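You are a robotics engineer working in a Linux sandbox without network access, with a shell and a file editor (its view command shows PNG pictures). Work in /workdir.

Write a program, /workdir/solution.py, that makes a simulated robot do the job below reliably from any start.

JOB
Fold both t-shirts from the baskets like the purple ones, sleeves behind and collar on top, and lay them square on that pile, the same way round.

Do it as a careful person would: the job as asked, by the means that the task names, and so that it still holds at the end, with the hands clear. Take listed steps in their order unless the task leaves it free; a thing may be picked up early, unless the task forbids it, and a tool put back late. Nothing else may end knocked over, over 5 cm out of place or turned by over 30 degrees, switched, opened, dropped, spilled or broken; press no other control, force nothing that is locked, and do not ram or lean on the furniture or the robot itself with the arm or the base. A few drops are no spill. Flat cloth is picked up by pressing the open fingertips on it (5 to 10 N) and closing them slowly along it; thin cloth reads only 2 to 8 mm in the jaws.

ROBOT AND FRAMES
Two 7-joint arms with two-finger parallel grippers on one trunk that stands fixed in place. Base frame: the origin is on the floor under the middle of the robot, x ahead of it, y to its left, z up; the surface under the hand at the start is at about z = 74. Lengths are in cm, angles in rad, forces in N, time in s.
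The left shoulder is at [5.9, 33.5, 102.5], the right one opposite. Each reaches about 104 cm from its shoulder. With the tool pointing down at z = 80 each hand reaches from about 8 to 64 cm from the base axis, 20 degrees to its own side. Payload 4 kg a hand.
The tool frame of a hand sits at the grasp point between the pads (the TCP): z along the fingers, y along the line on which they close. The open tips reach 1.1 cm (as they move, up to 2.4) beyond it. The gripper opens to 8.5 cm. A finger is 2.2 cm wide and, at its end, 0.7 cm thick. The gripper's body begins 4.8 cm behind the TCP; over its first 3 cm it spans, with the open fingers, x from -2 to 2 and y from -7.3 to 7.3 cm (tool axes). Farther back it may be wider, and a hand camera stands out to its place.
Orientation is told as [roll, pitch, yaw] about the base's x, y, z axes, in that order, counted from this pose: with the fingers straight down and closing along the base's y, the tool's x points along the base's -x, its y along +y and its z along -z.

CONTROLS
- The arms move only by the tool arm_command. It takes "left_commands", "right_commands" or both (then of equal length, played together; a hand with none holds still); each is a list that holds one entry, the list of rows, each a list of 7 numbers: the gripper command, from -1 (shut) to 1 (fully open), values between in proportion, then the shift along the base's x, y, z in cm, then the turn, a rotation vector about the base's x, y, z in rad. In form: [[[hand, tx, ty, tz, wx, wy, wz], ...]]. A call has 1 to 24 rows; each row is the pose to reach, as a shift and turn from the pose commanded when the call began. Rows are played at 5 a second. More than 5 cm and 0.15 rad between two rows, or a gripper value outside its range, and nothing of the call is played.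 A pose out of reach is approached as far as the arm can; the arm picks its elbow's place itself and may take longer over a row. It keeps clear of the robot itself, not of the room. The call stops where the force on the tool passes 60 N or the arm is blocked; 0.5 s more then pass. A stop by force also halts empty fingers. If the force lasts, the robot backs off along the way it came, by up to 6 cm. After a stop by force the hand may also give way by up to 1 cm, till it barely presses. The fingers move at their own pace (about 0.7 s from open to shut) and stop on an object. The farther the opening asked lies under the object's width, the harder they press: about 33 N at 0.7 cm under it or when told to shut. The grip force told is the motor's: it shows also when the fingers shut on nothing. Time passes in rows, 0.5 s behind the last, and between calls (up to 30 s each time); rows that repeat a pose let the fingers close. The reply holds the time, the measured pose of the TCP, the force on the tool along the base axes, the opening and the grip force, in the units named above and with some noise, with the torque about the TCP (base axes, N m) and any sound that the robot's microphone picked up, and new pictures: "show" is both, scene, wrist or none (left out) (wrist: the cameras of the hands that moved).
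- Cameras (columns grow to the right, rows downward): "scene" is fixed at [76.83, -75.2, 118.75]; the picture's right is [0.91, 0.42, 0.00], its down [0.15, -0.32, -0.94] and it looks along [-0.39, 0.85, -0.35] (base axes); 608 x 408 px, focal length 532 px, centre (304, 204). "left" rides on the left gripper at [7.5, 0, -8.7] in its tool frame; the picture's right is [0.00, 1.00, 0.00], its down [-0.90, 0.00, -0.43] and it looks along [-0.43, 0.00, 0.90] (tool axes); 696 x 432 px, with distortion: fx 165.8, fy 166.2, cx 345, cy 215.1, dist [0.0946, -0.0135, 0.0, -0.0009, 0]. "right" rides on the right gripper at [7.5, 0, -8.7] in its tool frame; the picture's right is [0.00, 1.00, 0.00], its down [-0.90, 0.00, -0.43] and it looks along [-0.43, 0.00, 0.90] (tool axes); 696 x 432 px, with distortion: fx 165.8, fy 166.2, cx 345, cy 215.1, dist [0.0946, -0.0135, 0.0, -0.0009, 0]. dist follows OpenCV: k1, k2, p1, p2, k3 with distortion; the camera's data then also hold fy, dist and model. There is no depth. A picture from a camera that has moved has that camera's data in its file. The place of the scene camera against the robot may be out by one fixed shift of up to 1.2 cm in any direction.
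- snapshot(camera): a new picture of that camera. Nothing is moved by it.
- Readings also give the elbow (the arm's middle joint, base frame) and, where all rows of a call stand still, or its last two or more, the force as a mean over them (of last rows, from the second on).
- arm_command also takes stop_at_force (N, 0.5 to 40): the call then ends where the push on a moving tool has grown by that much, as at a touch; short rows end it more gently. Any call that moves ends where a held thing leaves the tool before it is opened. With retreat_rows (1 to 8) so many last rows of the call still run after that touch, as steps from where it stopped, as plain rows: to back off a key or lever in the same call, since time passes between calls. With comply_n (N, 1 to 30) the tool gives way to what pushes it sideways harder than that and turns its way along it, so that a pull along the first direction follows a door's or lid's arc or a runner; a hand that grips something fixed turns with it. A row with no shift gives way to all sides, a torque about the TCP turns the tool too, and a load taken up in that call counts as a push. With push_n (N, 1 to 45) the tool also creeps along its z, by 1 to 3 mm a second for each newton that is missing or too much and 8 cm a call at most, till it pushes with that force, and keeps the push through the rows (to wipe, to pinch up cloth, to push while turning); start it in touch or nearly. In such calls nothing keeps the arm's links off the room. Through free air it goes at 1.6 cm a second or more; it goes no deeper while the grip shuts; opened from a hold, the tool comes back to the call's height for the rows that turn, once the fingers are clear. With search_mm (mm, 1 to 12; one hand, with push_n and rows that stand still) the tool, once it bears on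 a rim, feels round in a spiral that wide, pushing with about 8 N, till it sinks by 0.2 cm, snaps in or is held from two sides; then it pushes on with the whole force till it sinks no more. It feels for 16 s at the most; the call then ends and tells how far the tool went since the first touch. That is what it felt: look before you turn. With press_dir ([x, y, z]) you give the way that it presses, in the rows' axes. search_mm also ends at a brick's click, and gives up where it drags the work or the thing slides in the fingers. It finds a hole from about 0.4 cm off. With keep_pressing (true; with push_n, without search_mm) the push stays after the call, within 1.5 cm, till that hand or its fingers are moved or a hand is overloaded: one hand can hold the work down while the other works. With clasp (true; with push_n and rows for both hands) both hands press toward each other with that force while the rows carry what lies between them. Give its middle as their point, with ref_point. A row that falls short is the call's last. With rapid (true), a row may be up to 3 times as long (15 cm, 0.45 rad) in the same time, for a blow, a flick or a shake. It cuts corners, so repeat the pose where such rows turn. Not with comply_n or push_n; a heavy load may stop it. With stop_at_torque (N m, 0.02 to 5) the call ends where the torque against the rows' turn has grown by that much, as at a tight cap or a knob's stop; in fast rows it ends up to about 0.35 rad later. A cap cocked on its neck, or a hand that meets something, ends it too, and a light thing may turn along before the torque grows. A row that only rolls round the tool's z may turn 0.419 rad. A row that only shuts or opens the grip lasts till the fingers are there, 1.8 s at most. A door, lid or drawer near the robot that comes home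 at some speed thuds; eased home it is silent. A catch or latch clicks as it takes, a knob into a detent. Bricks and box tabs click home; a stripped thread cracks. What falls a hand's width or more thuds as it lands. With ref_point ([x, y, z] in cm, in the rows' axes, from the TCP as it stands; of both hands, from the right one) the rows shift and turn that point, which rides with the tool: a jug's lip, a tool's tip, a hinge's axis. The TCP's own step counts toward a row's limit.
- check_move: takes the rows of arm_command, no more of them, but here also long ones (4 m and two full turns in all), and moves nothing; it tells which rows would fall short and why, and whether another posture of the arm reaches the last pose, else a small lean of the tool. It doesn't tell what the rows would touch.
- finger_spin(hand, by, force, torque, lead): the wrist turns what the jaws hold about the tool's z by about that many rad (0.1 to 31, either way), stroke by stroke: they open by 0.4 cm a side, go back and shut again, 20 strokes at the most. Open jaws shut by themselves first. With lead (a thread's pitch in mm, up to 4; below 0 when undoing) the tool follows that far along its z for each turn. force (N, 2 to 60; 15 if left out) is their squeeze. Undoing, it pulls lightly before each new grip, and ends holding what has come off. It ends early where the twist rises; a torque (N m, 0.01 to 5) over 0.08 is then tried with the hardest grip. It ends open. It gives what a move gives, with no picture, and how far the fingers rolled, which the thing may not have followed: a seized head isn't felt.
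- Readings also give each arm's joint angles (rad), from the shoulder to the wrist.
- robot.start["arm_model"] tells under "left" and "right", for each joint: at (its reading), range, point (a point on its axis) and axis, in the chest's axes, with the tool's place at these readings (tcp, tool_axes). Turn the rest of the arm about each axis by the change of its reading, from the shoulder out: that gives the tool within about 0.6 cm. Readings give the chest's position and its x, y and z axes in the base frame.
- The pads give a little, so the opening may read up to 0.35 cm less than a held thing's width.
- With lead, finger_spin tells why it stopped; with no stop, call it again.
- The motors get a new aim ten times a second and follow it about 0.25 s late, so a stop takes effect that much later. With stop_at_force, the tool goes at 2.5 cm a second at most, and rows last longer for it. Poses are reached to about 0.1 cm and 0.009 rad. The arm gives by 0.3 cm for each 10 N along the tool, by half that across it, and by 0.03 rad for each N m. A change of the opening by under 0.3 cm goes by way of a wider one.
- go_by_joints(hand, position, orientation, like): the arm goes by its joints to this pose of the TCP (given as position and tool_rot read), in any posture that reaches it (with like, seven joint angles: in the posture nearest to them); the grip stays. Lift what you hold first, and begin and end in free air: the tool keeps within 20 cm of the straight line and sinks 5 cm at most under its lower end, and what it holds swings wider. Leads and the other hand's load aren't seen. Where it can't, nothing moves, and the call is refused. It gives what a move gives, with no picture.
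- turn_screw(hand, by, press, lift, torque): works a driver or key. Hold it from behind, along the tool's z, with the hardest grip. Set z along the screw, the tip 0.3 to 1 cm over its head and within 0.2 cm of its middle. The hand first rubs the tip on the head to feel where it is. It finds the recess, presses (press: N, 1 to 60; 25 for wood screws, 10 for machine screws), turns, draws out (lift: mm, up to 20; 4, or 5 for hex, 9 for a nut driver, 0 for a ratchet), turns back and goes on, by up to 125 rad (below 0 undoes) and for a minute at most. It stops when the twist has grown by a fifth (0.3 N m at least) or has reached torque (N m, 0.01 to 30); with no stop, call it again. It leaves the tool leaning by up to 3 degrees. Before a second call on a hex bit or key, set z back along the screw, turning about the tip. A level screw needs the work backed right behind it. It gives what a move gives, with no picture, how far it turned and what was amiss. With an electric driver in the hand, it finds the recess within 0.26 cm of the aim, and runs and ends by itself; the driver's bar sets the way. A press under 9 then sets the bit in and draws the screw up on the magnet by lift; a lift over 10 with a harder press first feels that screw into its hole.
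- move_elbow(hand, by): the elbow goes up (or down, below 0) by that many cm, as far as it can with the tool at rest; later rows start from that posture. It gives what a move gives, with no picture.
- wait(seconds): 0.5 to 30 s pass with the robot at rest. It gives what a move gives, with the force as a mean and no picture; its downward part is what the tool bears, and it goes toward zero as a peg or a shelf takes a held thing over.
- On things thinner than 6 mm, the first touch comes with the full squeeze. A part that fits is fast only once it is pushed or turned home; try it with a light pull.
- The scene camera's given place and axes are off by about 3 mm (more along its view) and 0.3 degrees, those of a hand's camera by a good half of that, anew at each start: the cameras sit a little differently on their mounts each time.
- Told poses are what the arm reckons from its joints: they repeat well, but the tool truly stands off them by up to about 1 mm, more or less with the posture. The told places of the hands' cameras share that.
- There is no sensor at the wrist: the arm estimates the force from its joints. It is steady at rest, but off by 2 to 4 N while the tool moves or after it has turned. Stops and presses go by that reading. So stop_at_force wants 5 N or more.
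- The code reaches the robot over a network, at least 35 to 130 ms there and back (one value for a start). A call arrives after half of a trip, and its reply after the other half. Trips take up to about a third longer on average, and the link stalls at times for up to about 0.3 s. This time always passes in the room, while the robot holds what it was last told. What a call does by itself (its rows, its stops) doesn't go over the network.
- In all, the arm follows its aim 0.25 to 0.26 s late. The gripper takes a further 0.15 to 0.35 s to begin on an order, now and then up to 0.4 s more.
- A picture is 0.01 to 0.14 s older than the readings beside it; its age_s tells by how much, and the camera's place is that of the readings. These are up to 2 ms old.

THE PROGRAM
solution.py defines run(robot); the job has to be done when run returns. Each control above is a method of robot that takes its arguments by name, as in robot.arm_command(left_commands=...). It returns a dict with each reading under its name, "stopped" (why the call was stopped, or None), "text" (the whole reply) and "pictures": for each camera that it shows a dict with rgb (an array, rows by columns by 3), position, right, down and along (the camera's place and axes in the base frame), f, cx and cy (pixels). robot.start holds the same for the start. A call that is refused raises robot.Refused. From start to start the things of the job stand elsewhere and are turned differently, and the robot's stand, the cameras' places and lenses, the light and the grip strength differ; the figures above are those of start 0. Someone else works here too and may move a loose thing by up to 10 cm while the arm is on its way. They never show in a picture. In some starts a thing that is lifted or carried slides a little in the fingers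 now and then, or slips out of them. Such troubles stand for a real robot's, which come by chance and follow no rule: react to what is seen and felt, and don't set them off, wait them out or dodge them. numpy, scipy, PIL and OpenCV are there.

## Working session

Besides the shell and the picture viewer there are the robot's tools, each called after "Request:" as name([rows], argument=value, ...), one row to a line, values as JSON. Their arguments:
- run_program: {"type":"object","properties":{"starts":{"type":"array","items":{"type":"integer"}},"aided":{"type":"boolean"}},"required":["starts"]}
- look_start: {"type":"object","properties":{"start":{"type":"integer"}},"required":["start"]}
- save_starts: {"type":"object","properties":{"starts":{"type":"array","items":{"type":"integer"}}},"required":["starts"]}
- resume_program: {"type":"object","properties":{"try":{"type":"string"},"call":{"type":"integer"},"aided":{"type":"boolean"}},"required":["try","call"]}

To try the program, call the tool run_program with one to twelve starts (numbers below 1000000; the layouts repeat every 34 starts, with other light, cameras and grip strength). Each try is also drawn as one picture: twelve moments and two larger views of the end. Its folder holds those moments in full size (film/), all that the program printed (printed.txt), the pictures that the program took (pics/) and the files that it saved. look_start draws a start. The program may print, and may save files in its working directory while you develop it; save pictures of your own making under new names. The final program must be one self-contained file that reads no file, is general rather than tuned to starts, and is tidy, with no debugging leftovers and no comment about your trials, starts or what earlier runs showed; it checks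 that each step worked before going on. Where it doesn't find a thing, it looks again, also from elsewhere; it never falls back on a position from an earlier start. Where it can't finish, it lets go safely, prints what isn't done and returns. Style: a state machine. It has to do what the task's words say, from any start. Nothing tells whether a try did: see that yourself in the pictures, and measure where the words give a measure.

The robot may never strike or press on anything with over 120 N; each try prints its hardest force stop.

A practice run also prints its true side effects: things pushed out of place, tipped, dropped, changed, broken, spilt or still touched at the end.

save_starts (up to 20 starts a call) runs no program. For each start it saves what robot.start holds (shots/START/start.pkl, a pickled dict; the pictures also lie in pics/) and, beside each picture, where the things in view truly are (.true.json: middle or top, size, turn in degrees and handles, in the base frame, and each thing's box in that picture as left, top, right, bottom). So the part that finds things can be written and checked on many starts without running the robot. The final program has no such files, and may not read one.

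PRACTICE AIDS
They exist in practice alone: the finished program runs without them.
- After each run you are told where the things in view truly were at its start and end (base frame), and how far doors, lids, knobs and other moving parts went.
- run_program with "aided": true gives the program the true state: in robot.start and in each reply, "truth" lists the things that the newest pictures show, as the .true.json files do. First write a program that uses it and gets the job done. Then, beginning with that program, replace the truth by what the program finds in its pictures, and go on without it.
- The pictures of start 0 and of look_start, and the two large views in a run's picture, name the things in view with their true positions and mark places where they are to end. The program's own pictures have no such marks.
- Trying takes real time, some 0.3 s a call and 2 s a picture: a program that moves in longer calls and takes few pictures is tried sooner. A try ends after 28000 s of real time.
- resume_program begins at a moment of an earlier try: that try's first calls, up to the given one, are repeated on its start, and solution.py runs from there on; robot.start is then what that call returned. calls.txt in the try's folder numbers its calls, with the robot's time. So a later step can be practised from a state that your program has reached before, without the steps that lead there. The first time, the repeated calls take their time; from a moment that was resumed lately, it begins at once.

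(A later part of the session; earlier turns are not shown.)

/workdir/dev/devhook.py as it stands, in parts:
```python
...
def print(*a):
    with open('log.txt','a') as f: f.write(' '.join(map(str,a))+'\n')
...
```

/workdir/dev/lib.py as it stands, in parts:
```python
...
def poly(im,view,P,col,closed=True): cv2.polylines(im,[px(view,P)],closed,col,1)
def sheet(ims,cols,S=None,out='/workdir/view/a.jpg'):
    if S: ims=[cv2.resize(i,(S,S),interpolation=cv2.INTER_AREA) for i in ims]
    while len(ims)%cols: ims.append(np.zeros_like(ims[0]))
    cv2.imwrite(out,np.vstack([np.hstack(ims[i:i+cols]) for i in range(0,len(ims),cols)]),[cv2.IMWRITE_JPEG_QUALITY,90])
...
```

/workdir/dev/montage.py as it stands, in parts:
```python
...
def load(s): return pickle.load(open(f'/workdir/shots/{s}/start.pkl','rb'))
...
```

```bash
cd /workdir/runs; for s in 408; do echo "=== $s"; cut -c1-230 015_start$s/log.txt; ls 015_start$s; done
```

```text
=== 408
[survey] #0 t=0.0 real=0 | [52.4, 56.9, 101.1] F[0.0, 0.0, 0.0] w8.52 | [37.6, -1.2, 110.1] F[0.0, 0.0, 0.0] w8.52
[make_room] #4 t=6.2 real=14 | [44.8, 44.9, 112.3] F[-1.5, 4.5, 1.3] w8.52 | [44.8, -3.0, 112.2] F[0.8, 2.8, 0.8] w8.52
[next_shirt] #13 t=20.3 real=81 | [34.6, 55.4, 108.4] F[-4.3, 4.2, 2.0] w8.52 | [45.2, -18.8, 108.3] F[0.9, 1.4, -0.7] w8.52
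   seen 1 c[53.5 54.4] area 354 rect [17.6 20.5] a-11.2 c[53.1 53.8] over 3.1 print False | top 81.7 open 0.24 neck [53.1, 43.2, 74.5]
[lay_by_one_end] #15 t=23.7 real=87 | [44.6, 49.3, 108.2] F[-3.9, 4.3, 2.5] w8.52 | [34.5, -44.9, 108.3] F[0.1, 2.1, -0.1] w8.52
   grips {'left': [44, 63, 75, -32, 17, -28, 3]} end {'left': [46, 28, 76, 0, 0, -28, 0]}
[inspect] #25 t=50.8 real=301 | [46.0, 28.3, 85.9] F[0.9, 0.2, -1.1] w3.48 | [34.6, -45.0, 108.4] F[0.1, 1.1, -0.7] w8.52
   seen 2 c[64.6 15.2] area 667 rect [35.5 19. ] a-31.9 c[63.9 15.6] over 5.4 print False | top 78.7 open 0.45 neck [58.9, 10.2, 74.3]
[lay_by_two_ends] #28 t=54.7 real=308 | [49.1, 26.3, 108.2] F[2.8, 1.6, -0.6] w8.47 | [49.1, 4.2, 108.2] F[-1.0, 1.9, 0.7] w8.52
   grips {'left': [46, 29, 74, 0, 0, -25, 3], 'right': [75, 1, 74, 14, -6, -23, 3]} end {'left': [46, 36, 80, 0, 0, -71, 0], 'right': [46, -5, 80, 0, 0, -69, 0]}
[inspect] #35 t=72.6 real=436 | [46.1, 35.8, 89.9] F[2.2, -2.2, -1.4] w3.55 | [45.9, -5.3, 89.9] F[-0.3, 0.3, -1.2] w3.48
   seen 3 c[54.5 16.6] area 973 rect [28.6 31.2] a1.6 c[55.3 17.4] over 7.4 print False | top 78.3 open 0.65 neck [52.0, 16.3, 74.2]
[lay_by_hem] #38 t=75.3 real=442 | [49.1, 26.3, 108.2] F[1.4, -0.4, 0.3] w8.52 | [49.1, 4.4, 108.2] F[0.3, 2.3, -1.0] w8.52
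   grips {'left': [64, 33, 74, 12, 3, 14, 3], 'right': [71, 5, 74, 26, 7, 14, 3]} end {'left': [84, 30, 76, 12, 0, 0, 0], 'right': [84, 1, 76, 27, 0, 0, 0]}
[inspect] #45 t=93.3 real=543 | [83.0, 29.9, 85.3] F[2.5, -0.3, -1.3] w3.53 | [82.4, 0.6, 85.0] F[0.0, 1.6, -0.2] w3.55
   seen 4 c[64.5 15.9] area 1394 rect [41.9 32.3] a1.8 c[64.7 16.2] over 4.7 print False | top 77.0 open 0.92 neck [43.7, 16.9, 74.2]
[fold_sides] #48 t=96.7 real=550 | [49.1, 26.3, 108.2] F[1.9, -1.8, -2.5] w8.47 | [49.1, 4.3, 108.4] F[-0.6, 1.0, 0.1] w8.52
   grips {'left': [83, 30, 74, 24, -1, -2, 3], 'right': [55, 35, 74, 24, 13, 28, 3]} end {'left': [83, 21, 76, 25, 23, -7, 0], 'right': [55, 18, 76, 25, 24, 26, 0]}
   seen 5 c[64.4 12.9] area 1097 rect [41.5 25.8] a5.9 c[64.9 13.2] over 4.1 print False | top 77.7 open 0.73 neck [43.8, 16.9, 74.2]
   grips {'left': [83, 3, 74, 22, -9, -22, 3], 'right': [54, -3, 74, 0, 0, -2, 3]} end {'left': [83, 9, 76, 23, -55, -18, 0], 'right': [55, 17, 76, 5, -5, -2, 0]}
   seen 6 c[65.3 16.3] area 765 rect [43.2 17.5] a-0.5 c[64.8 16.4] over 1.0 print False | top 77.6 open 0.52 neck [43.9, 15.7, 74.2]
[fold_across] #66 t=136.2 real=754 | [49.1, 26.2, 108.2] F[2.5, 1.0, 1.5] w8.52 | [49.1, 4.3, 108.2] F[0.7, 1.6, 0.1] w8.52
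   grips {'left': [85, 24, 74, 15, 0, -1, 3], 'right': [85, 8, 75, 34, 12, 19, 3]} end {'left': [48, 24, 77, 20, 0, -1, 0], 'right': [48, 8, 78, 35, 12, 20, 0]}
   seen 7 c[53.3 15.5] area 397 rect [20.3 19.5] a5.6 c[53.5 15.6] over 2.3 print False | top 79.6 open 0.27 neck [43.9, 15.7, 74.2]
[fetch_pile] #75 t=158.2 real=917 | [49.2, 27.5, 108.2] F[2.8, 0.5, 0.6] w8.52 | [49.1, 5.5, 108.3] F[0.3, 0.0, 0.7] w8.52
   pile 77 True exp [84.6 49.5] -0.5 est [83.6 49.4] 0.0 true [([85.5, 49.9], -1.0), ([84.5, 49.5], 1.0)]
   pile 81 True exp [83.6 41.4] 0.0 est [85.4 42.5] 10.5 true [([86.8, 42.6], 7.0), ([85.6, 41.6], 9.0)]
   pile 83 True exp [86.9 34.6] 2.5 est [86.9 35.5] 0.0 true [([87.9, 34.9], -1.0), ([86.9, 34.7], 2.0)]
   pile 85 True exp [86.9 29.9] 0.0 est [86.9 30.8] 0.0 true [([88.4, 30.4], 2.0), ([87.2, 30.0], 5.0)]
   pile 89 True exp [86.9 30.8] 0.0 est [86.6 30.2] 4.5 true [([88.4, 30.4], 2.0), ([87.2, 30.0], 5.0)]
   pile 92 True exp [86.6 30.2] 4.5 est [86.7 30.1] 4.5 true [([88.4, 30.4], 2.0), ([87.2, 30.0], 5.0)]
   pile 95 True exp [86.7 30.1] 4.5 est [86.6 30.2] 5.5 true [([88.4, 30.4], 2.0), ([87.2, 30.0], 5.0)]
[stack] #95 t=184.1 real=965 | [73.8, 37.0, 107.4] F[-1.3, 1.7, 1.8] w8.52 | [73.4, 14.6, 107.0] F[0.1, -0.5, 0.5] w8.52
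   !! 96 check_move None ['right hand would fall short: row 11, 12 (row 11: the arm is stretched; short by 0.9 cm and 0.035 rad; another posture of the arm reaches the last pose)']
   !! 97 check_move None ['right hand would fall short: row 11, 12 (row 11: the arm is stretched; short by 1.1 cm and 0.035 rad; another posture of the arm reaches the last pose)']
   !! 98 check_move None ['right hand would fall short: row 11, 12 (row 11: the arm is stretched; short by 1.1 cm and 0.035 rad; another posture of the arm reaches the last pose)']
   !! 99 check_move None ['right hand would fall short: row 11, 12 (row 11: the arm is stretched; short by 0.9 cm and 0.035 rad; another posture of the arm reaches the last pose)']
   !! 100 check_move None ['right hand would fall short: row 11, 12 (row 11: the arm is stretched; short by 1.1 cm and 0.035 rad; another posture of the arm reaches the last pose)']
   !! 101 check_move None ['right hand would fall short: row 11, 12 (row 11: the arm is stretched; short by 0.9 cm and 0.035 rad; another posture of the arm reaches the last pose)']
   grips {'left': [62, 24, 75, 1, -9, 96, 4], 'right': [63, 9, 75, -2, 24, -84, 4]} end {'left': [78, 37, 80, 55, -6, 90, 0], 'right': [79, 22, 80, 48, 34, -71, 0]}
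   !! 106 arm_command None ['right hand out of reach, approached as far as the arm can: row 2 (row 2: the arm is stretched; short by 0.8 cm and 0.017 rad)']
TROUBLE stack Trouble('a hand fell short of its pose') [[95, 38, 101, 55, -6, 90, 0], [96, 23, 101, 72, 44, -62, 0]]
[recover] #106 t=206.3 real=1164 | [93.5, 38.7, 102.8] F[1.6, -2.7, 1.0] w0.6 | [94.0, 22.2, 101.6] F[2.1, 0.9, 0.6] w0.43
[return_pile] #111 t=226.2 real=1379 | [51.0, 15.2, 89.9] F[-0.7, 0.4, -0.3] w3.55 | [34.6, -45.0, 115.9] F[0.1, -1.6, -1.5] w3.48
   pile 114 True exp [86.6 30.2] 5.5 est [86.7 30.1] 4.5 true [([88.4, 30.4], 2.0), ([87.2, 30.0], 5.0)]
   pile 118 True exp [86.1 38.1] 8.1 est [86.6 38.6] 5.6 true [([88.4, 37.8], 1.0), ([87.1, 37.7], 5.0)]
   pile 120 True exp [85.8 46.5] 1.1 est [87.6 46. ] -7.9 true [([88.5, 44.6], -9.0), ([87.5, 45.7], -6.0)]
   pile 123 True exp [87.6 46. ] -7.9 est [87.  45.7] -7.4 true [([88.5, 44.6], -9.0), ([87.5, 45.7], -6.0)]
[inspect] #123 t=247.4 real=1420 | [74.6, 42.0, 107.5] F[-0.1, 1.3, 1.6] w8.47 | [34.5, -45.0, 108.3] F[0.7, -0.3, -0.4] w8.52
   seen 8 c[48.  11.8] area 203 rect [15.4 15.5] a11.6 c[48.9 11.7] over 1.2 print False | top 84.0 open 0.16 neck [57.1, 12.4, 75.6]
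[lay_by_one_end] #126 t=251.4 real=1427 | [49.2, 26.3, 108.3] F[1.2, 1.9, 0.6] w8.47 | [49.2, 4.3, 108.2] F[-0.4, -1.7, -0.5] w8.52
   grips {'left': [55, 7, 74, 0, 0, -76, 3]} end {'left': [46, 28, 76, 0, 0, 102, 0]}
[inspect] #136 t=282.5 real=1633 | [46.1, 28.3, 85.8] F[1.4, 0.1, 2.1] w3.48 | [34.6, -44.9, 108.4] F[-0.4, -1.8, -1.8] w8.52
   seen 9 c[56.9 18.3] area 391 rect [29.3 14.1] a-36.9 c[56.6 18.4] over 2.6 print True | top 80.6 open 0.27 neck [54.8, 18.4, 75.7]
[lay_by_two_ends] #139 t=287.3 real=1641 | [49.1, 26.3, 108.3] F[0.5, 2.6, 2.4] w8.52 | [49.0, 4.2, 108.3] F[-1.5, -1.6, -1.4] w8.52
   grips {'left': [45, 28, 74, 0, 0, -32, 3], 'right': [64, 6, 74, 0, 0, 74, 3]} end {'left': [46, 31, 80, 0, 0, -73, 0], 'right': [46, 0, 80, 0, 0, 34, 0]}
[inspect] #146 t=309.3 real=1771 | [45.7, 30.6, 89.9] F[0.5, 0.8, -1.2] w3.53 | [46.3, -0.1, 89.9] F[-0.2, -1.9, -1.1] w3.53
   seen 10 c[54.7 15.7] area 530 rect [16.2 28. ] a-1.4 c[56.3 15.5] over 7.2 print False | top 80.5 open 0.37 neck [53.1, 29.7, 74.2]
[lay_by_two_ends] #149 t=311.9 real=1775 | [49.1, 26.4, 108.3] F[0.5, 1.2, 0.9] w8.52 | [49.2, 4.4, 108.2] F[-0.4, -2.2, -0.8] w8.52
   grips {'left': [43, 32, 74, 0, 0, -49, 3], 'right': [69, 11, 74, 15, -2, -10, 3]} end {'left': [46, 32, 80, 0, 0, -101, 0], 'right': [46, -2, 80, 0, 0, -62, 0]}
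[inspect] #156 t=334.6 real=1885 | [46.2, 32.2, 89.9] F[0.8, 1.3, 1.1] w3.53 | [45.8, -1.7, 89.8] F[-0.9, -3.2, -0.5] w3.55
   seen 11 c[57.  17.2] area 1217 rect [31.3 40.2] a-1.4 c[57.1 17.6] over 1.6 print False | top 78.1 open 0.79 neck [55.9, 38.1, 74.2]
[lay_by_hem] #159 t=338.2 real=1893 | [49.1, 26.3, 108.2] F[-1.4, 1.8, 1.0] w8.47 | [49.1, 4.3, 108.3] F[0.2, -1.7, -1.9] w8.47
   grips {'left': [71, 0, 74, 1, -27, -87, 3], 'right': [44, -1, 74, 5, -23, -77, 3]} end {'left': [84, 29, 76, 27, 0, 0, 0], 'right': [84, 2, 76, 26, 6, 10, 0]}
[inspect] #166 t=364.0 real=2046 | [82.5, 29.2, 85.2] F[1.1, 0.5, 1.7] w3.53 | [82.5, 1.1, 85.1] F[0.4, -1.1, 0.2] w3.53
   seen 12 c[65.3 14.9] area 1292 rect [41.3 31.7] a-2.5 c[65.1 15. ] over 2.1 print False | top 76.9 open 0.85 neck [44.1, 15.1, 74.2]
[fold_sides] #169 t=367.6 real=2052 | [49.1, 26.3, 108.2] F[0.2, 0.6, 1.5] w8.52 | [49.1, 4.3, 108.3] F[-0.1, -1.9, -0.6] w8.52
   grips {'left': [84, 29, 74, 24, -1, -1, 3], 'right': [55, 32, 74, 24, 13, 29, 3]} end {'left': [83, 20, 76, 25, 23, -7, 0], 'right': [55, 18, 76, 24, 24, 26, 0]}
   seen 13 c[65.3 12.1] area 1035 rect [41.8 25.2] a0.4 c[64.9 11.8] over 1.0 print False | top 78.3 open 0.69 neck [44.0, 15.1, 74.2]
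   grips {'left': [83, 1, 75, 23, -20, -41, 3], 'right': [55, 1, 74, 0, 0, -1, 3]} end {'left': [83, 9, 76, 23, -49, -40, 0], 'right': [55, 10, 76, 3, -13, -1, 0]}
   seen 14 c[65.2 14.4] area 826 rect [42.5 19.5] a-0.0 c[65.  14.3] over 0.8 print False | top 79.6 open 0.55 neck [44.1, 15.0, 74.2]
[fold_across] #187 t=408.4 real=2222 | [49.2, 26.2, 108.2] F[-0.3, 1.2, 2.6] w8.52 | [49.2, 4.3, 108.3] F[-0.6, -1.5, -0.5] w8.52
   grips {'left': [85, 23, 74, 15, 0, 0, 3], 'right': [85, 6, 75, 28, 10, 20, 3]} end {'left': [49, 23, 77, 23, 3, 0, 0], 'right': [49, 7, 78, 35, 10, 21, 0]}
   seen 15 c[54.9 13.9] area 430 rect [21.5 20.3] a0.4 c[54.8 14. ] over 0.7 print False | top 78.8 open 0.29 neck [44.1, 14.9, 74.2]
[fetch_pile] #196 t=426.7 real=2299 | [49.4, 25.4, 108.3] F[0.7, 2.0, 2.1] w8.47 | [49.4, 3.4, 108.3] F[-1.4, -2.6, -1.4] w8.47
   pile 198 True exp [87.  45.7] -7.4 est [86.9 45.8] -7.4 true [([88.5, 44.6], -9.0), ([87.5, 45.7], -6.0)]
   !! 199 arm_command None ['right hand out of reach, approached as far as the arm can: row 19 (row 19: joint 1 at its end (1 is at the shoulder); short by 1.0 cm and 0.017 rad)']
TROUBLE fetch_pile Trouble('a hand fell short of its pose') [[88, 57, 86, 32, -7, 36, 0], [59, 12, 104, 25, 29, 46, 8]]
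[recover] #199 t=438.3 real=2313 | [86.6, 57.0, 88.3] F[-0.4, 2.0, 2.5] w0.43 | [58.2, 10.7, 106.0] F[0.3, -1.9, -1.2] w8.47
   !! 200 arm_command None ['right hand out of reach, approached as far as the arm can: row 5 (row 5: joint 1 at its end (1 is at the shoulder); short by 2.6 cm and 0.0 rad)']
TROUBLE recover Trouble('a hand fell short of its pose') [[88, 57, 86, 32, -7, 36, 0], [59, 12, 106, 26, 29, 46, 4]]
[recover] #200 t=440.6 real=2316 | [86.6, 57.0, 88.3] F[0.9, 1.2, 2.8] w0.43 | [58.3, 10.6, 107.9] F[1.7, -0.7, 0.3] w3.48
   !! 201 arm_command None ['right hand out of reach, approached as far as the arm can: row 4 (row 4: joint 1 at its end (1 is at the shoulder); short by 0.5 cm and 0.0 rad)']
TROUBLE recover Trouble('a hand fell short of its pose') [[88, 57, 86, 32, -7, 36, 0], [59, 12, 107, 26, 29, 46, 4]]
[recover] #201 t=442.0 real=2318 | [86.6, 57.0, 88.3] F[0.2, 2.5, 2.7] w0.43 | [58.4, 10.5, 108.9] F[-0.3, -1.5, -0.2] w3.48
   !! 202 arm_command None ['right hand out of reach, approached as far as the arm can: row 4 (row 4: joint 1 at its end (1 is at the shoulder); short by 0.6 cm and 0.0 rad)']
TROUBLE recover Trouble('a hand fell short of its pose') [[88, 57, 86, 32, -7, 36, 0], [59, 12, 108, 26, 29, 46, 4]]
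[recover] #202 t=443.4 real=2319 | [86.6, 57.0, 88.3] F[0.7, 1.8, 2.8] w0.43 | [58.4, 10.4, 109.8] F[-0.1, -1.0, -1.2] w3.48
   !! 203 arm_command None ['right hand out of reach, approached as far as the arm can: row 4 (row 4: joint 1 at its end (1 is at the shoulder); short by 0.7 cm and 0.0 rad)']
TROUBLE recover Trouble('a hand fell short of its pose') [[88, 57, 86, 32, -7, 36, 0], [60, 11, 109, 26, 29, 45, 4]]
[end] #203 t=444.7 real=2321 | [86.6, 57.0, 88.3] F[0.4, 1.2, 1.8] w0.43 | [58.5, 10.3, 110.7] F[0.4, -1.2, -2.0] w3.48
calls.txt
film
film.png
log.txt
o_01_next_shirt.png
o_02_lay_by_one_end.png
o_03_lay_by_two_ends.png
o_04_lay_by_hem.png
o_05_fold_sides.png
o_06_fold_sides.png
o_07_fold_across.png
o_08_return_pile.png
o_09_lay_by_one_end.png
o_10_lay_by_two_ends.png
o_11_lay_by_two_ends.png
o_12_lay_by_hem.png
o_13_fold_sides.png
o_14_fold_sides.png
o_15_fold_across.png
pics
printed.txt
rec.pkl
solution.py
```

```bash
cd /workdir/runs; for s in 410 415 416 417 426 435 438; do echo "=== $s"; grep -v '^\[\|grips' 015_start$s/log.txt | grep -v 'seen' | cut -c1-220 | awk '!a[substr($0,1,5) substr($0,9,90)]++'; grep '^\[' 015_start$s/log.txt | awk '{printf "%s ", $1}' | sed 's/\[inspect\] //g; s/lay_by_//g'; echo; done
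```

```text
=== 410
TROUBLE fold_across Trouble("the folded shirt is not square or not of the pile's size") [[54, 5, 106, 22, 0, 0, 8], [54, -17, 106, 22, 0, 0, 8]]
LIMIT
[survey] [make_room] [next_shirt] [one_end] [two_ends] [hem] [fold_sides] [fold_across] [recover] [one_end] [two_ends] [hem] [two_ends] [two_ends] [two_ends] [two_ends] [end] 
=== 415
TROUBLE fold_sides Trouble('a side did not fold straight') [[34, 44, 106, 22, 0, 0, 8], [34, 22, 106, 23, 0, 0, 8]]
LIMIT
[survey] [make_room] [next_shirt] [one_end] [two_ends] [hem] [fold_sides] [recover] [one_end] [two_ends] [two_ends] [two_ends] [two_ends] [two_ends] [two_ends] [end] 
=== 416
TROUBLE fold_across Trouble("the folded shirt is not square or not of the pile's size") [[54, 36, 106, 22, 0, 0, 8], [54, 14, 106, 22, 0, 0, 8]]
LIMIT
[survey] [make_room] [next_shirt] [one_end] [two_ends] [hem] [fold_sides] [fold_across] [recover] [one_end] [two_ends] [two_ends] [hem] [hem] [hem] [two_ends] [end] 
=== 417
TROUBLE fold_across Trouble("the folded shirt is not square or not of the pile's size") [[49, 5, 106, 22, 0, 0, 8], [49, -17, 106, 22, 0, 0, 8]]
   !! 90 arm_command stopped in row 9 (left hand): the arm was blocked (upper arm on something outside); the commanded pose is now the measured one []
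TROUBLE lay_by_one_end Trouble('stopped in row 9 (left hand): the arm was blocked (upper arm on something outside); the commanded pose is now the measured one') [[36, 33, 105, 10, 2, -1, 8], [50, -16, 106, 22, 0, 0, 8]]
LIMIT
[survey] [make_room] [next_shirt] [one_end] [two_ends] [two_ends] [hem] [fold_sides] [fold_across] [recover] [one_end] [recover] [one_end] [two_ends] [two_ends] [two_ends] [two_ends] [end] 
=== 426
   !! 69 check_move None ['right hand would fall short: row 8 (row 8: the arm would meet the other arm; short by 1.1 cm and 0.017 rad; another posture of the arm reaches the last pose)']
TROUBLE fold_across Trouble("the folded shirt is not square or not of the pile's size") [[59, 24, 106, 22, 0, 0, 8], [59, 2, 106, 22, 0, 0, 8]]
LIMIT
[survey] [make_room] [next_shirt] [one_end] [two_ends] [two_ends] [two_ends] [hem] [fold_sides] [fold_across] [recover] [one_end] [two_ends] [two_ends] [hem] [hem] [end] 
=== 435
TROUBLE fold_across Trouble('the fingers shut on nothing') [[89, 3, 82, 31, -18, -31, 4], [89, -12, 82, 28, 3, -1, 4]]
LIMIT
[survey] [make_room] [next_shirt] [one_end] [two_ends] [hem] [fold_sides] [fold_across] [recover] [one_end] [two_ends] [two_ends] [hem] [hem] [hem] [two_ends] [end] 
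=== 438
   !! 40 arm_command stopped in row 18 (left hand): the force on the tool passed its limit at 60 N (the readings are from after the stop); the commanded pose is now the measured one []
TROUBLE lay_by_two_ends Trouble('stopped in row 18 (left hand): the force on the tool passed its limit at 60 N (the readings are from after the stop); the commanded pose is now the measured one') [[30, 62, 78, -2, 12, 96
   !! 87 check_move None ['left hand would fall short: row 12 (row 12: the arm would meet the other arm; short by 4.3 cm and 0.942 rad; another posture of the arm reaches the last pose)', 'right hand would fall short: ro
LIMIT
[survey] [make_room] [next_shirt] [one_end] [two_ends] [two_ends] [recover] [one_end] [two_ends] [two_ends] [hem] [hem] [hem] [two_ends] [two_ends] [end] 
```

```bash
cd /workdir; python3 -c "
import pickle,glob,numpy as np
f=sorted(glob.glob('shots/*/start.pkl'))[0]
s=pickle.load(open(f,'rb'))
for h in ('left','right'):
    m=s['arm_model'][h]
    for k,v in m.items(): print(h,k,np.round(v,3).tolist())
"; sed -n 1,97p dev/mock.py
```

```text
left at [-0.168, 0.435, 0.643, 1.239, -0.256, 1.545, -2.372]
left range [[-3.054, 3.054], [-2.199, 2.199], [-3.054, 3.054], [0.035, 2.531], [-3.054, 3.054], [-2.042, 2.042], [-3.054, 3.054]]
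left point [[6.0, 33.0, -12.84], [5.91, 33.53, 0.0], [14.55, 35.64, 19.07], [23.73, 36.68, 37.99], [39.1, 50.76, 37.33], [46.71, 58.12, 37.08], [46.74, 58.13, 20.33]]
left axis [[0.0, 0.0, -1.0], [-0.167, 0.986, 0.0], [0.416, 0.07, 0.907], [-0.67, 0.698, 0.253], [0.717, 0.697, -0.024], [-0.697, 0.717, 0.0], [0.001, 0.001, -1.0]]
"""Kinematics-only stand-in for the robot: dry-runs motion code."""
import numpy as np, pickle, json, sys, os, runpy
from scipy.spatial.transform import Rotation as Rot
RT=np.diag([-1.,1.,-1.])
def rv(v):
    a=np.linalg.norm(v)
    if a<1e-12: return np.eye(3)
    k=v/a; K=np.array([[0,-k[2],k[1]],[k[2],0,-k[0]],[-k[1],k[0],0]])
    return np.eye(3)+np.sin(a)*K+(1-np.cos(a))*K@K
class Arm:
    def __init__(s,m,chest):
        s.at=np.array(m['at']); s.pt=np.array(m['point'])+chest; s.ax=np.array(m['axis']); s.ax/=np.linalg.norm(s.ax,axis=1)[:,None]
        s.rng=np.array(m['range']); s.tcp=np.array(m['tcp'])+chest; s.R=Rot.from_matrix(np.array(m['tool_axes']).T).as_matrix(); s.j=s.at.copy()
    def fk(s,j):
        R=np.eye(3); t=np.zeros(3); P=[]; Z=[]
        for i in range(7):
            P.append(R@s.pt[i]+t); Z.append(R@s.ax[i]); Q=rv(s.ax[i]*(j[i]-s.at[i]))
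            t=t+R@(s.pt[i]-Q@s.pt[i]); R=R@Q
        return R@s.tcp+t,R@s.R,np.array(P),np.array(Z)
    def ik(s,p,R,j=None,its=30,pull=0.03):
        j=s.j.copy() if j is None else j.copy()
        for it in range(its):
            c,M,P,Z=s.fk(j); e=np.r_[p-c,30*Rot.from_matrix(R@M.T).as_rotvec()]
            if it>1 and np.linalg.norm(e)<0.02: break
            J=np.vstack([np.cross(Z,c-P).T,30*Z.T]); Ji=J.T@np.linalg.inv(J@J.T+0.5*np.eye(6))
            d=Ji@e
            if it<2: d+=(np.eye(7)-Ji@J)@(-pull*np.array([0,0,1,0,1,0,0])*j)
            d*=min(1,0.3/max(np.abs(d).max(),1e-9)); j=np.clip(j+d,s.rng[:,0],s.rng[:,1])
        c,M,P,Z=s.fk(j)
        return j,np.linalg.norm(p-c),Rot.from_matrix(R@M.T).magnitude()
class Refused(Exception): pass
def segd(a,b,c,d):
    t=np.linspace(0,1,9)[:,None]; X=a+(b-a)*t; Y=c+(d-c)*t
    return np.linalg.norm(X[:,None]-Y[None],axis=2).min()
class Mock:
    Refused=Refused
    def __init__(s,n):
        s.start=pickle.load(open(f'/workdir/shots/{n%34}/start.pkl','rb')); th={}
        for c in ('scene','right','left'):
            for t in json.load(open(f'/workdir/shots/{n%34}/pics/000_{c}.true.json'))['things']: th[t['name']]=t
        s.th=th; s.start['truth']=list(th.values())
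        s.arm={h:Arm(s.start['arm_model'][h],np.array(s.start['chest position'])) for h in ('left','right')}
        s.g={'left':1,'right':1}; s.t=0; s.warn=set(); s.wall=pickle.load(open('/workdir/dev/layouts.pkl','rb'))[n%34]['pile'][1]+17; s.n=0; s.W={}
    def reply(s,stopped=None,text=''):
        r={'time':round(s.t,1),'stopped':stopped,'text':text,'pictures':s.start['pictures'],'truth':s.start['truth']}
        for h,a in s.arm.items():
            p,R,P,Z=a.fk(a.j)
            r.update({h+'_position':p.round(2).tolist(),h+'_tool_rot':Rot.from_matrix(R@RT.T).as_euler('xyz').round(3).tolist(),h+'_ft_force':[0,0,0],
              h+'_gripper_width':round(max(0.4,4.25*(1+s.g[h])),2),h+'_finger_force':20 if s.g[h]<-0.9 else 0,h+'_elbow':P[3].round(1).tolist(),h+'_joint angles':a.j.round(3).tolist()})
        return r
    def segs(s,h):
        p,R,P,Z=s.arm[h].fk(s.arm[h].j)
        return [(P[1],P[3],5),(P[3],P[5],4.7),(P[5],p-12*R[:,2],4.7),(p-12*R[:,2],p-2*R[:,2],3.5),(p+R@[7.5,0,-8.7],p+R@[5,0,-12],2.2)]
    def check(s):
        L,Rr=s.segs('left'),s.segs('right')
        d=min(segd(a,b,c,e)-r-q for a,b,r in L for c,e,q in Rr)
        if d<2: s.warn.add(f'call {s.n}: arms close')
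        w=[max(a[1],b[1])+r-s.wall-3 for a,b,r in L]
        if max(w)>0: s.W[s.n]=max(s.W.get(s.n,(0,0)),(round(max(w),1),int(np.argmax(w))))
        for S in (L,Rr):
            if min(min(a[2],b[2])-r for a,b,r in S[:3]+S[4:])<75: s.warn.add(f'call {s.n}: table')
    def arm_command(s,left_commands=None,right_commands=None,**kw):
        s.n+=1; C={h:np.array(c[0]) for h,c in (('left',left_commands),('right',right_commands)) if c}; B={}
        k=3 if kw.get('rapid') else 1
        for h,c in C.items():
            if not 1<=len(c)<=24: raise Refused('rows')
            prev=np.zeros(7)
            for r in c:
                if np.linalg.norm(r[1:4]-prev[1:4])>5*k or Rot.from_matrix(rv(r[4:])@rv(prev[4:]).T).magnitude()>0.15*k or abs(r[0])>1: raise Refused('step')
                prev=r
            B[h]=s.arm[h].fk(s.arm[h].j)[:2]
        for i in range(len(c)):
            s.t+=0.2
            for h,c in C.items():
                a=s.arm[h]; a.j,e,w=a.ik(B[h][0]+c[i,1:4],rv(c[i,4:])@B[h][1]); s.g[h]=c[i,0]
                if e>0.5 or w>0.03:
                    s.warn.add(f'call {s.n}: {h} short by {e:.1f} {w:.2f} j={a.j.round(2)}'); return s.reply(text='short by')
            s.check()
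        s.t+=0.55
        return s.reply()
    def check_move(s,left_commands=None,right_commands=None):
        for h,c in (('left',left_commands),('right',right_commands)):
            if c:
                c=np.array(c[0]); d=np.linalg.norm(np.diff(np.vstack([np.zeros(3),c[:,1:4]]),axis=0),axis=1).sum()
                if d>400 or len(c)>=24: s.warn.add(f'check {s.n}: {d:.0f} cm {len(c)} rows')
        return {'text':'every row is in reach','stopped':None}
    def snapshot(s,camera): return s.reply()
    def wait(s,seconds): s.t+=seconds; return s.reply()
if __name__=='__main__':
    for n in map(int,sys.argv[1:]):
        d=f'/tmp/mock_start{n}'; os.makedirs(d,exist_ok=True); os.chdir(d)
        if os.path.exists('log.txt'): os.remove('log.txt')
        m=Mock(n)
        try: runpy.run_path('/workdir/solution.py')['run'](m)
        except Exception as e:
            import traceback; print(''.join(traceback.format_exc().splitlines(True)[-7:]))
        print(n,'t',round(m.t),'calls',m.n,sorted(m.warn),'wall',{k:(float(a),b) for k,(a,b) in m.W.items()})Traceback (most recent call last):
  File "<string>", line 7, in <module>
    for k,v in m.items(): print(h,k,np.round(v,3).tolist())
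                                    ~~~~~~~~^^^^^
    return _wrapfunc(a, 'round', decimals=decimals, out=out)
    return _wrapit(obj, method, *args, **kwds)
    result = getattr(arr, method)(*args, **kwds)
numpy._core._exceptions._UFuncOutputCastingError: Cannot cast ufunc 'multiply' output from dtype('float64') to dtype('bool') with casting rule 'same_kind'
```

```bash
cd /workdir/runs; for s in 408 410 415 416 417 426 435; do echo "== $s"; awk '/^\[fold_sides\]/{f=1; print prev} f{print} /^\[(recover|fetch_pile)\]/{if(f) exit} /seen/{prev=$0}' 015_start$s/log.txt | grep -v '^\[' | cut -c1-210; done
python3 - <<'E'
import cv2,glob,numpy as np
rows=[]
for s in (408,410,415,416,417,426,435):
    fs=sorted(glob.glob(f'015_start{s}/o_*.png'))
    i=[k for k,f in enumerate(fs) if 'fold_sides' in f][0]
    ims=[]
    for f in fs[i-1:i+3]:
        im=cv2.imread(f); p=(240-im.shape[0])//2; im=cv2.copyMakeBorder(im,p,p,p,p,0); cv2.putText(im,f[9:12]+f.split('/o')[1][:-4],(2,12),0,0.4,(0,0,255),1); ims.append(im)
    rows.append(np.vstack(ims))
cv2.imwrite('/workdir/view/a.jpg',np.hstack(rows),[cv2.IMWRITE_JPEG_QUALITY,92])
E
```

```text
== 408
   seen 4 c[64.5 15.9] area 1394 rect [41.9 32.3] a1.8 c[64.7 16.2] over 4.7 print False | top 77.0 open 0.92 neck [43.7, 16.9, 74.2]
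   grips {'left': [83, 30, 74, 24, -1, -2, 3], 'right': [55, 35, 74, 24, 13, 28, 3]} end {'left': [83, 21, 76, 25, 23, -7, 0], 'right': [55, 18, 76, 25, 24, 26, 0]}
   seen 5 c[64.4 12.9] area 1097 rect [41.5 25.8] a5.9 c[64.9 13.2] over 4.1 print False | top 77.7 open 0.73 neck [43.8, 16.9, 74.2]
   grips {'left': [83, 3, 74, 22, -9, -22, 3], 'right': [54, -3, 74, 0, 0, -2, 3]} end {'left': [83, 9, 76, 23, -55, -18, 0], 'right': [55, 17, 76, 5, -5, -2, 0]}
   seen 6 c[65.3 16.3] area 765 rect [43.2 17.5] a-0.5 c[64.8 16.4] over 1.0 print False | top 77.6 open 0.52 neck [43.9, 15.7, 74.2]
   grips {'left': [85, 24, 74, 15, 0, -1, 3], 'right': [85, 8, 75, 34, 12, 19, 3]} end {'left': [48, 24, 77, 20, 0, -1, 0], 'right': [48, 8, 78, 35, 12, 20, 0]}
   seen 7 c[53.3 15.5] area 397 rect [20.3 19.5] a5.6 c[53.5 15.6] over 2.3 print False | top 79.6 open 0.27 neck [43.9, 15.7, 74.2]
== 410
   seen 4 c[68.6 -5.6] area 1445 rect [41.9 32.9] a-3.5 c[69.2 -5.6] over 5.9 print False | top 76.9 open 0.94 neck [47.6, -6.5, 74.2]
   grips {'left': [58, 16, 74, 0, 0, 0, 3], 'right': [88, 9, 75, 37, 13, 20, 3]} end {'left': [58, -9, 76, 20, -10, 0, 0], 'right': [88, -1, 76, 37, 23, 16, 0]}
   seen 5 c[69.  -9.3] area 1095 rect [42.7 25.5] a3.2 c[69.5 -9.2] over 2.8 print False | top 77.0 open 0.72 neck [47.9, -6.1, 74.2]
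   grips {'left': [88, -20, 75, 47, -27, -30, 3], 'right': [58, -24, 74, 0, 0, 0, 3]} end {'left': [88, -12, 76, 47, -62, -30, 0], 'right': [58, -8, 76, 0, -25, 0, 0]}
   seen 6 c[69.7 -5.9] area 818 rect [43.2 18.7] a-1.1 c[69.4 -5.9] over 0.9 print False | top 77.8 open 0.53 neck [48.2, -5.9, 74.2]
   grips {'left': [90, 2, 75, 31, -12, -21, 3], 'right': [89, -15, 74, 27, 0, -1, 3]} end {'left': [52, 3, 78, 35, -12, -21, 0], 'right': [51, -14, 78, 35, -1, -1, 0]}
   seen 7 c[57.4 -5.5] area 378 rect [19.5 19.6] a-0.8 c[57.4 -5.5] over 1.2 print False | top 78.5 open 0.26 neck [48.2, -5.8, 74.2]
TROUBLE fold_across Trouble("the folded shirt is not square or not of the pile's size") [[54, 5, 106, 22, 0, 0, 8], [54, -17, 106, 22, 0, 0, 8]]
== 415
   seen 4 c[47.4 34.3] area 1352 rect [41.8 31.3] a-0.3 c[47.7 34.4] over 4.5 print False | top 76.7 open 0.88 neck [26.5, 33.3, 74.2]
   grips {'left': [66, 48, 74, 3, 0, -1, 3], 'right': [37, 52, 75, 14, 36, 69, 3]} end {'left': [66, 40, 76, 4, 25, -2, 0], 'right': [37, 37, 76, 14, 36, 69, 0]}
   seen 5 c[47.7 30.2] area 1007 rect [41.7 23.8] a5.0 c[47.5 29.9] over 1.3 print False | top 78.0 open 0.67 neck [26.3, 32.9, 74.2]
TROUBLE fold_sides Trouble('a side did not fold straight') [[34, 44, 106, 22, 0, 0, 8], [34, 22, 106, 23, 0, 0, 8]]
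== 416
   seen 4 c[69.1 25.1] area 1412 rect [42.1 32.4] a-0.7 c[69.4 25.1] over 4.0 print False | top 77.0 open 0.92 neck [48.2, 24.9, 74.2]
   grips {'left': [88, 39, 74, 27, 0, 0, 3], 'right': [59, 44, 75, 35, 29, 40, 3]} end {'left': [88, 30, 76, 28, 23, -6, 0], 'right': [59, 26, 76, 35, 29, 40, 0]}
   seen 5 c[69.1 20.7] area 1014 rect [41.9 23.9] a6.4 c[69.5 20.5] over 2.6 print False | top 77.4 open 0.68 neck [47.9, 24.9, 74.2]
   grips {'left': [88, 12, 75, 30, -5, -10, 3], 'right': [59, 7, 74, 21, 0, 0, 3]} end {'left': [88, 19, 76, 30, -23, -5, 0], 'right': [59, 23, 76, 29, 2, 4, 0]}
   seen 6 c[69.8 24.4] area 693 rect [42.8 15.8] a-0.5 c[68.7 24.5] over 1.2 print False | top 78.1 open 0.47 neck [47.6, 24.7, 74.2]
   grips {'left': [89, 32, 74, 21, 0, 0, 3], 'right': [88, 17, 75, 48, 17, 20, 3]} end {'left': [52, 32, 78, 23, -3, 0, 0], 'right': [52, 17, 78, 48, 17, 20, 0]}
   seen 7 c[56.1 23.9] area 325 rect [18.2 17.5] a2.5 c[56.3 23.9] over 0.6 print False | top 78.8 open 0.22 neck [47.6, 24.8, 74.2]
TROUBLE fold_across Trouble("the folded shirt is not square or not of the pile's size") [[54, 36, 106, 22, 0, 0, 8], [54, 14, 106, 22, 0, 0, 8]]
== 417
   seen 5 c[63.3 -6.1] area 1418 rect [42.2 32. ] a3.7 c[63.8 -6.2] over 4.8 print False | top 77.2 open 0.92 neck [42.5, -7.5, 74.2]
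   grips {'left': [52, 11, 74, 12, 1, 4, 3], 'right': [81, 9, 75, 29, 7, 14, 3]} end {'left': [53, -6, 76, 29, 15, 2, 0], 'right': [82, 0, 76, 29, 25, 9, 0]}
   seen 6 c[ 63.9 -10. ] area 1077 rect [41.7 25.3] a9.6 c[ 64.5 -10. ] over 3.1 print False | top 77.8 open 0.7 neck [42.7, -7.0, 74.2]
   grips {'left': [55, -25, 74, 22, -16, -36, 3], 'right': [83, -18, 74, 21, 2, 4, 3]} end {'left': [53, -8, 76, 23, -23, -34, 0], 'right': [83, -11, 76, 26, -21, 9, 0]}
   seen 7 c[64.5 -5.9] area 712 rect [42.7 16.6] a1.5 c[64.  -6.1] over 0.8 print False | top 78.2 open 0.48 neck [43.1, -6.3, 74.2]
   grips {'left': [84, 2, 75, 29, -16, -29, 3], 'right': [84, -13, 74, 18, 0, 1, 3]} end {'left': [47, 1, 78, 35, -16, -30, 0], 'right': [47, -14, 78, 29, -1, 1, 0]}
   seen 8 c[52.6 -5.8] area 346 rect [19.5 17.8] a-0.3 c[52.5 -5.7] over 1.0 print False | top 79.0 open 0.23 neck [43.1, -6.3, 74.2]
TROUBLE fold_across Trouble("the folded shirt is not square or not of the pile's size") [[49, 5, 106, 22, 0, 0, 8], [49, -17, 106, 22, 0, 0, 8]]
== 426
   seen 6 c[73.8 13. ] area 1362 rect [42.  31.4] a0.6 c[74. 13.] over 3.6 print False | top 77.8 open 0.89 neck [52.8, 13.5, 74.2]
   !! 69 check_move None ['right hand would fall short: row 8 (row 8: the arm would meet the other arm; short by 1.1 cm and 0.017 rad; another posture of the arm reaches the last pose)']
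   grips {'left': [93, 27, 75, 39, -15, -21, 3], 'right': [63, 31, 74, 21, 17, 39, 3]} end {'left': [93, 18, 76, 39, 12, -35, 0], 'right': [63, 15, 76, 21, 24, 38, 0]}
   seen 7 c[74.2  9.7] area 1061 rect [41.6 25.3] a4.1 c[74.3  9.5] over 2.2 print False | top 77.8 open 0.7 neck [53.2, 13.8, 74.2]
   grips {'left': [92, -1, 75, 36, -22, -31, 3], 'right': [63, -5, 74, 3, 0, -1, 3]} end {'left': [92, 8, 76, 43, -48, -30, 0], 'right': [63, 12, 76, 13, -7, 0, 0]}
   seen 8 c[74.8 13.4] area 749 rect [43.7 17.1] a0.8 c[74.4 13.4] over 1.1 print False | top 77.8 open 0.52 neck [53.4, 13.7, 74.2]
   grips {'left': [95, 21, 75, 33, 0, 1, 3], 'right': [95, 7, 75, 44, 26, 31, 3]} end {'left': [56, 21, 78, 35, 1, 1, 0], 'right': [56, 6, 78, 44, 26, 31, 0]}
   seen 9 c[62.5 12.8] area 359 rect [19.5 17.8] a-0.3 c[62.8 13. ] over 2.2 print False | top 79.0 open 0.24 neck [53.8, 13.6, 74.2]
TROUBLE fold_across Trouble("the folded shirt is not square or not of the pile's size") [[59, 24, 106, 22, 0, 0, 8], [59, 2, 106, 22, 0, 0, 8]]
== 435
   seen 4 c[68.7 -4.6] area 1418 rect [41.9 31.9] a0.6 c[69.  -4.6] over 6.4 print False | top 76.9 open 0.93 neck [47.4, -4.9, 74.2]
   grips {'left': [59, 16, 74, 0, 0, -2, 3], 'right': [88, 10, 75, 40, 13, 18, 3]} end {'left': [59, -5, 76, 35, 16, -2, 0], 'right': [88, 0, 76, 41, 22, 14, 0]}
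   seen 5 c[68.6 -8.2] area 1104 rect [41.6 26.3] a4.1 c[69.1 -8. ] over 3.1 print False | top 78.0 open 0.72 neck [47.7, -4.5, 74.2]
   grips {'left': [87, -19, 75, 47, -19, -22, 3], 'right': [58, -23, 74, 0, 0, -2, 3]} end {'left': [87, -10, 76, 38, -63, -18, 0], 'right': [59, -4, 76, 2, -20, -2, 0]}
   seen 6 c[69.4 -3.6] area 766 rect [42.8 17.7] a-0.6 c[69.1 -3.5] over 1.0 print False | top 78.6 open 0.5 neck [47.8, -4.6, 74.2]
   grips {'left': [89, 3, 75, 31, -18, -31, 3], 'right': [89, -12, 74, 27, 0, -1, 3]} end {'left': [52, 4, 78, 35, -19, -31, 0], 'right': [52, -11, 78, 35, 0, -1, 0]}
TROUBLE fold_across Trouble('the fingers shut on nothing') [[89, 3, 82, 31, -18, -31, 4], [89, -12, 82, 28, 3, -1, 4]]
```

View /workdir/view/a.jpg

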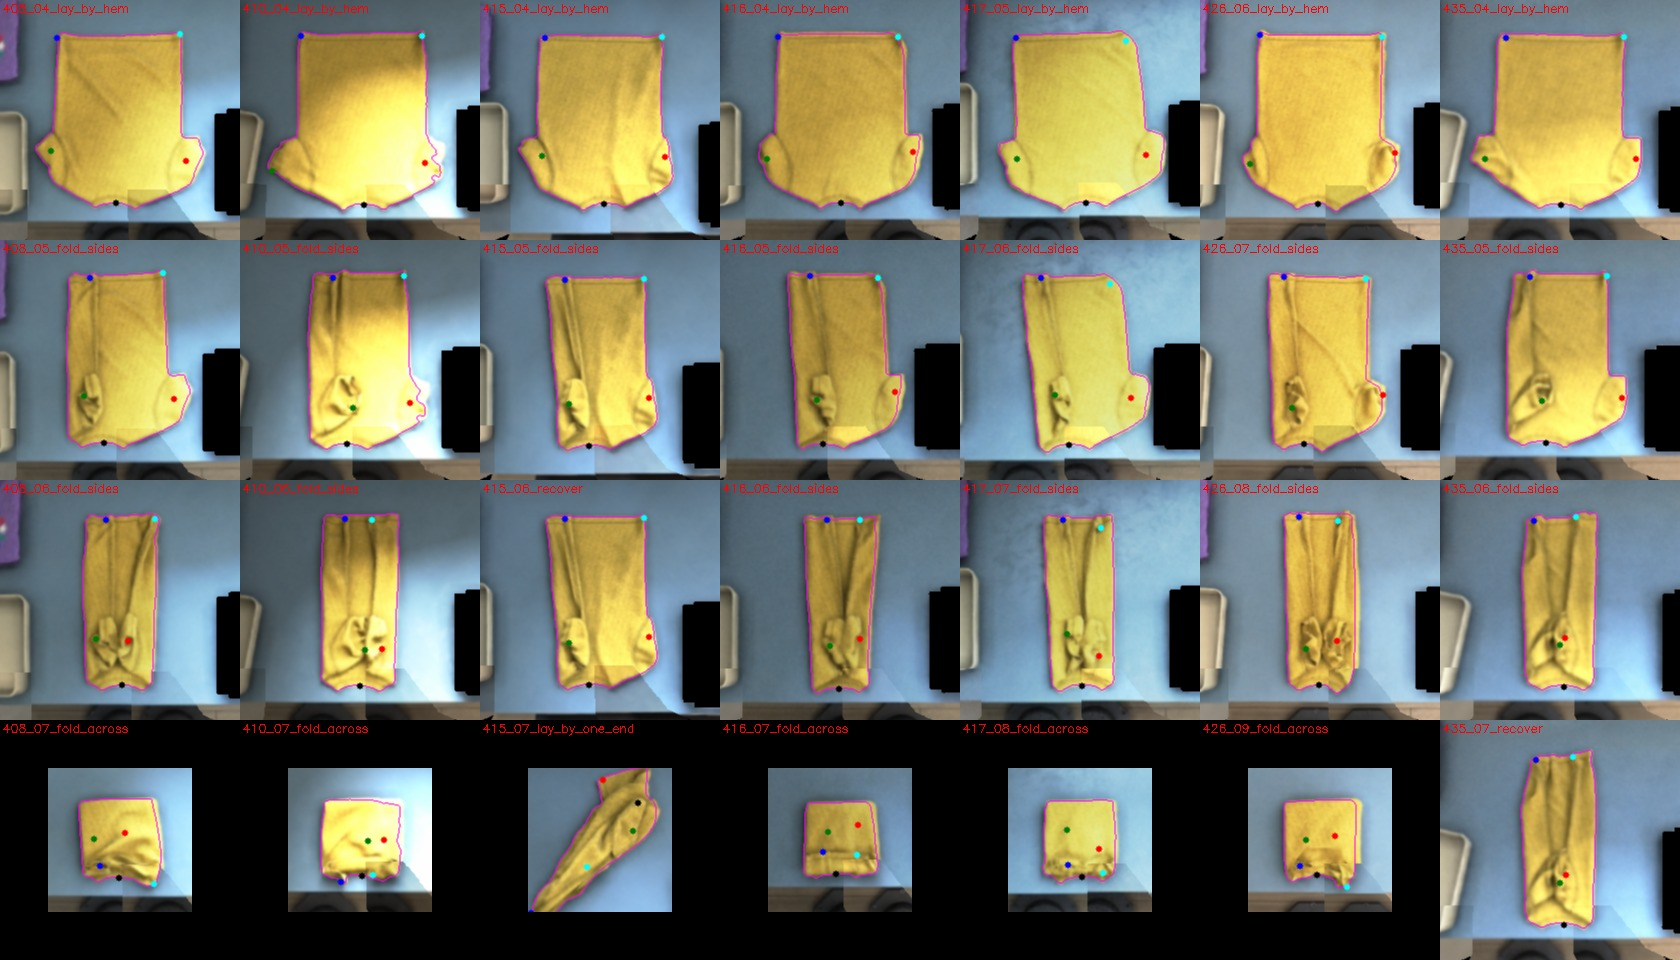

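```bash
cd /workdir/dev; cat > k1.py <<'E'
import pickle,glob,numpy as np
from mock import *
D=[]
for f in sorted(glob.glob('/workdir/runs/01[2-5]_start*/rec.pkl')):
    rec=pickle.load(open(f,'rb')); prev=None
    for n,k,kw,rep in rec:
        if 'left_joint angles' not in rep: continue
        if prev is not None and k=='arm_command':
            for h in ('left','right'):
                if kw.get(h+'_commands') and not rep.get('stopped') and 'push_n' not in kw and 'short' not in rep['text']:
                    D.append(dict(f=f,n=n,h=h,j0=np.array(prev[h+'_joint angles']),j1=np.array(rep[h+'_joint angles']),rows=np.array(kw[h+'_commands'][0]),e0=np.array(prev[h+'_elbow']),e1=np.array(rep[h+'_elbow']),dt=rep['time']-prev['time'],p=np.array(rep[h+'_position'])))
        prev=rep
pickle.dump(D,open('/workdir/dev/ikdata.pkl','wb')); print(len(D))
s=pickle.load(open('/workdir/shots/0/start.pkl','rb'))
print({k:v for k,v in s['arm_model']['left'].items() if k not in('at','range','point','axis')})
print(s['arm_model']['right'])
rec=pickle.load(open('/workdir/runs/015_start431/rec.pkl','rb'))
for n,k,kw,rep in rec[:32]:
    if k=='arm_command': print(n,len((kw.get('left_commands') or [[]])[0]),rep['left_position'],rep['left_elbow'],rep['left_joint angles'],(rep['stopped'] or '')[:30])
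E
python3 k1.py; ls /workdir/runs/*/rec.pkl | wc -l
```

```text
1379
{'slides': [False, False, False, False, False, False, False], 'tcp': [46.75, 58.15, 6.13], 'tool_axes': [[-1.0, -0.0017, -0.0011], [-0.0017, 1.0, 0.0012], [0.0011, 0.0012, -1.0]]}
{'at': [0.76323, 0.34086, -0.02827, 1.45456, 0.01047, 1.34617, 2.34817], 'range': [[-3.05433, 3.05433], [-2.19911, 2.19911], [-3.05433, 3.05433], [0.03491, 2.53073], [-3.05433, 3.05433], [-2.04204, 2.04204], [-3.05433, 3.05433]], 'point': [[6.0, -33.0, -12.84], [6.37, -33.39, 0.0], [11.89, -28.99, 19.83], [16.52, -23.68, 39.66], [30.34, -8.76, 35.03], [37.58, -1.4, 32.67], [37.58, -1.4, 15.93]], 'axis': [[0.0, 0.0, 1.0], [-0.6913, 0.7226, 0.0], [-0.2415, -0.2311, -0.9425], [-0.7103, 0.7039, 0.0094], [-0.6848, -0.694, 0.2226], [-0.7119, 0.7022, -0.0008], [-0.0007, 0.0005, 1.0]], 'slides': [False, False, False, False, False, False, False], 'tcp': [37.59, -1.4, 1.72], 'tool_axes': [[-1.0, 0.0012, -0.0007], [0.0012, 1.0, -0.0005], [0.0007, -0.0005, -1.0]]}
1 24 [31.64, 24.5, 111.85] [-6.81, 9.8, 135.2] [-1.089, -0.672, -0.613, 1.95, -0.553, 1.431, 0.634] 
2 1 [31.21, 24.45, 112.21] [-7.71, 10.1, 135.09] [-1.056, -0.677, -0.59, 1.951, -0.545, 1.431, 0.497] 
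5 4 [34.5, 40.27, 108.34] [2.41, 24.7, 143.59] [-1.241, -0.206, -0.714, 1.878, -0.241, 1.279, 0.583] 
7 0 [34.5, 40.28, 108.36] [2.39, 24.48, 143.5] [-1.241, -0.211, -0.714, 1.88, -0.239, 1.276, 0.581] 
8 0 [34.5, 40.28, 108.36] [2.31, 24.48, 143.5] [-1.241, -0.211, -0.714, 1.88, -0.239, 1.278, 0.581] 
9 0 [34.5, 40.28, 108.36] [2.31, 24.48, 143.5] [-1.241, -0.211, -0.714, 1.88, -0.239, 1.278, 0.581] 
10 0 [34.49, 40.29, 108.35] [2.39, 24.51, 143.51] [-1.241, -0.211, -0.714, 1.88, -0.239, 1.278, 0.581] 
11 0 [34.5, 40.28, 108.36] [2.29, 24.5, 143.5] [-1.241, -0.211, -0.714, 1.88, -0.239, 1.276, 0.581] 
12 9 [34.64, 40.22, 108.45] [2.4, 24.59, 143.61] [-1.239, -0.208, -0.728, 1.873, -0.229, 1.278, 0.564] 
14 3 [31.04, 32.4, 108.2] [-5.6, 12.1, 137.09] [-1.089, -0.597, -0.511, 2.107, -0.471, 1.243, 0.688] 
16 0 [31.07, 32.43, 108.19] [-5.5, 12.29, 137.29] [-1.091, -0.59, -0.513, 2.103, -0.469, 1.244, 0.688] 
18 8 [28.7, 44.77, 87.61] [15.29, 48.43, 140.5] [-0.983, 0.454, -0.892, 2.175, 0.552, 0.993, 0.054] stopped in row 8 (left hand): 
19 6 [28.67, 44.76, 95.14] [9.99, 43.19, 143.08] [-1.121, 0.276, -0.988, 2.051, 0.368, 1.192, 0.274] 
20 12 [37.85, 8.88, 108.17] [-4.19, 16.2, 139.69] [-1.079, -0.471, -1.356, 1.768, -0.377, 1.117, -0.236] 
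23 1 [37.85, 8.88, 108.17] [-4.19, 16.2, 139.69] [-1.079, -0.471, -1.356, 1.768, -0.377, 1.117, -0.236] 
26 9 [31.03, 36.16, 108.26] [-8.98, 23.1, 140.49] [-0.613, -0.44, -0.188, 2.117, -0.262, 1.112, 0.503] 
28 0 [31.03, 36.15, 108.25] [-8.98, 23.1, 140.49] [-0.611, -0.44, -0.188, 2.117, -0.262, 1.112, 0.503] 
30 9 [28.6, 45.32, 83.16] [23.29, 42.0, 139.82] [-0.449, 0.485, -0.333, 2.217, 0.541, 0.831, 0.274] 
31 2 [28.61, 45.29, 79.9] [26.62, 42.49, 137.89] [-0.405, 0.572, -0.281, 2.243, 0.611, 0.731, 0.195] stopped in row 2 (left hand): 
32 6 [28.63, 45.3, 87.34] [19.41, 40.7, 141.61] [-0.482, 0.382, -0.365, 2.169, 0.456, 0.958, 0.379] 
20
```

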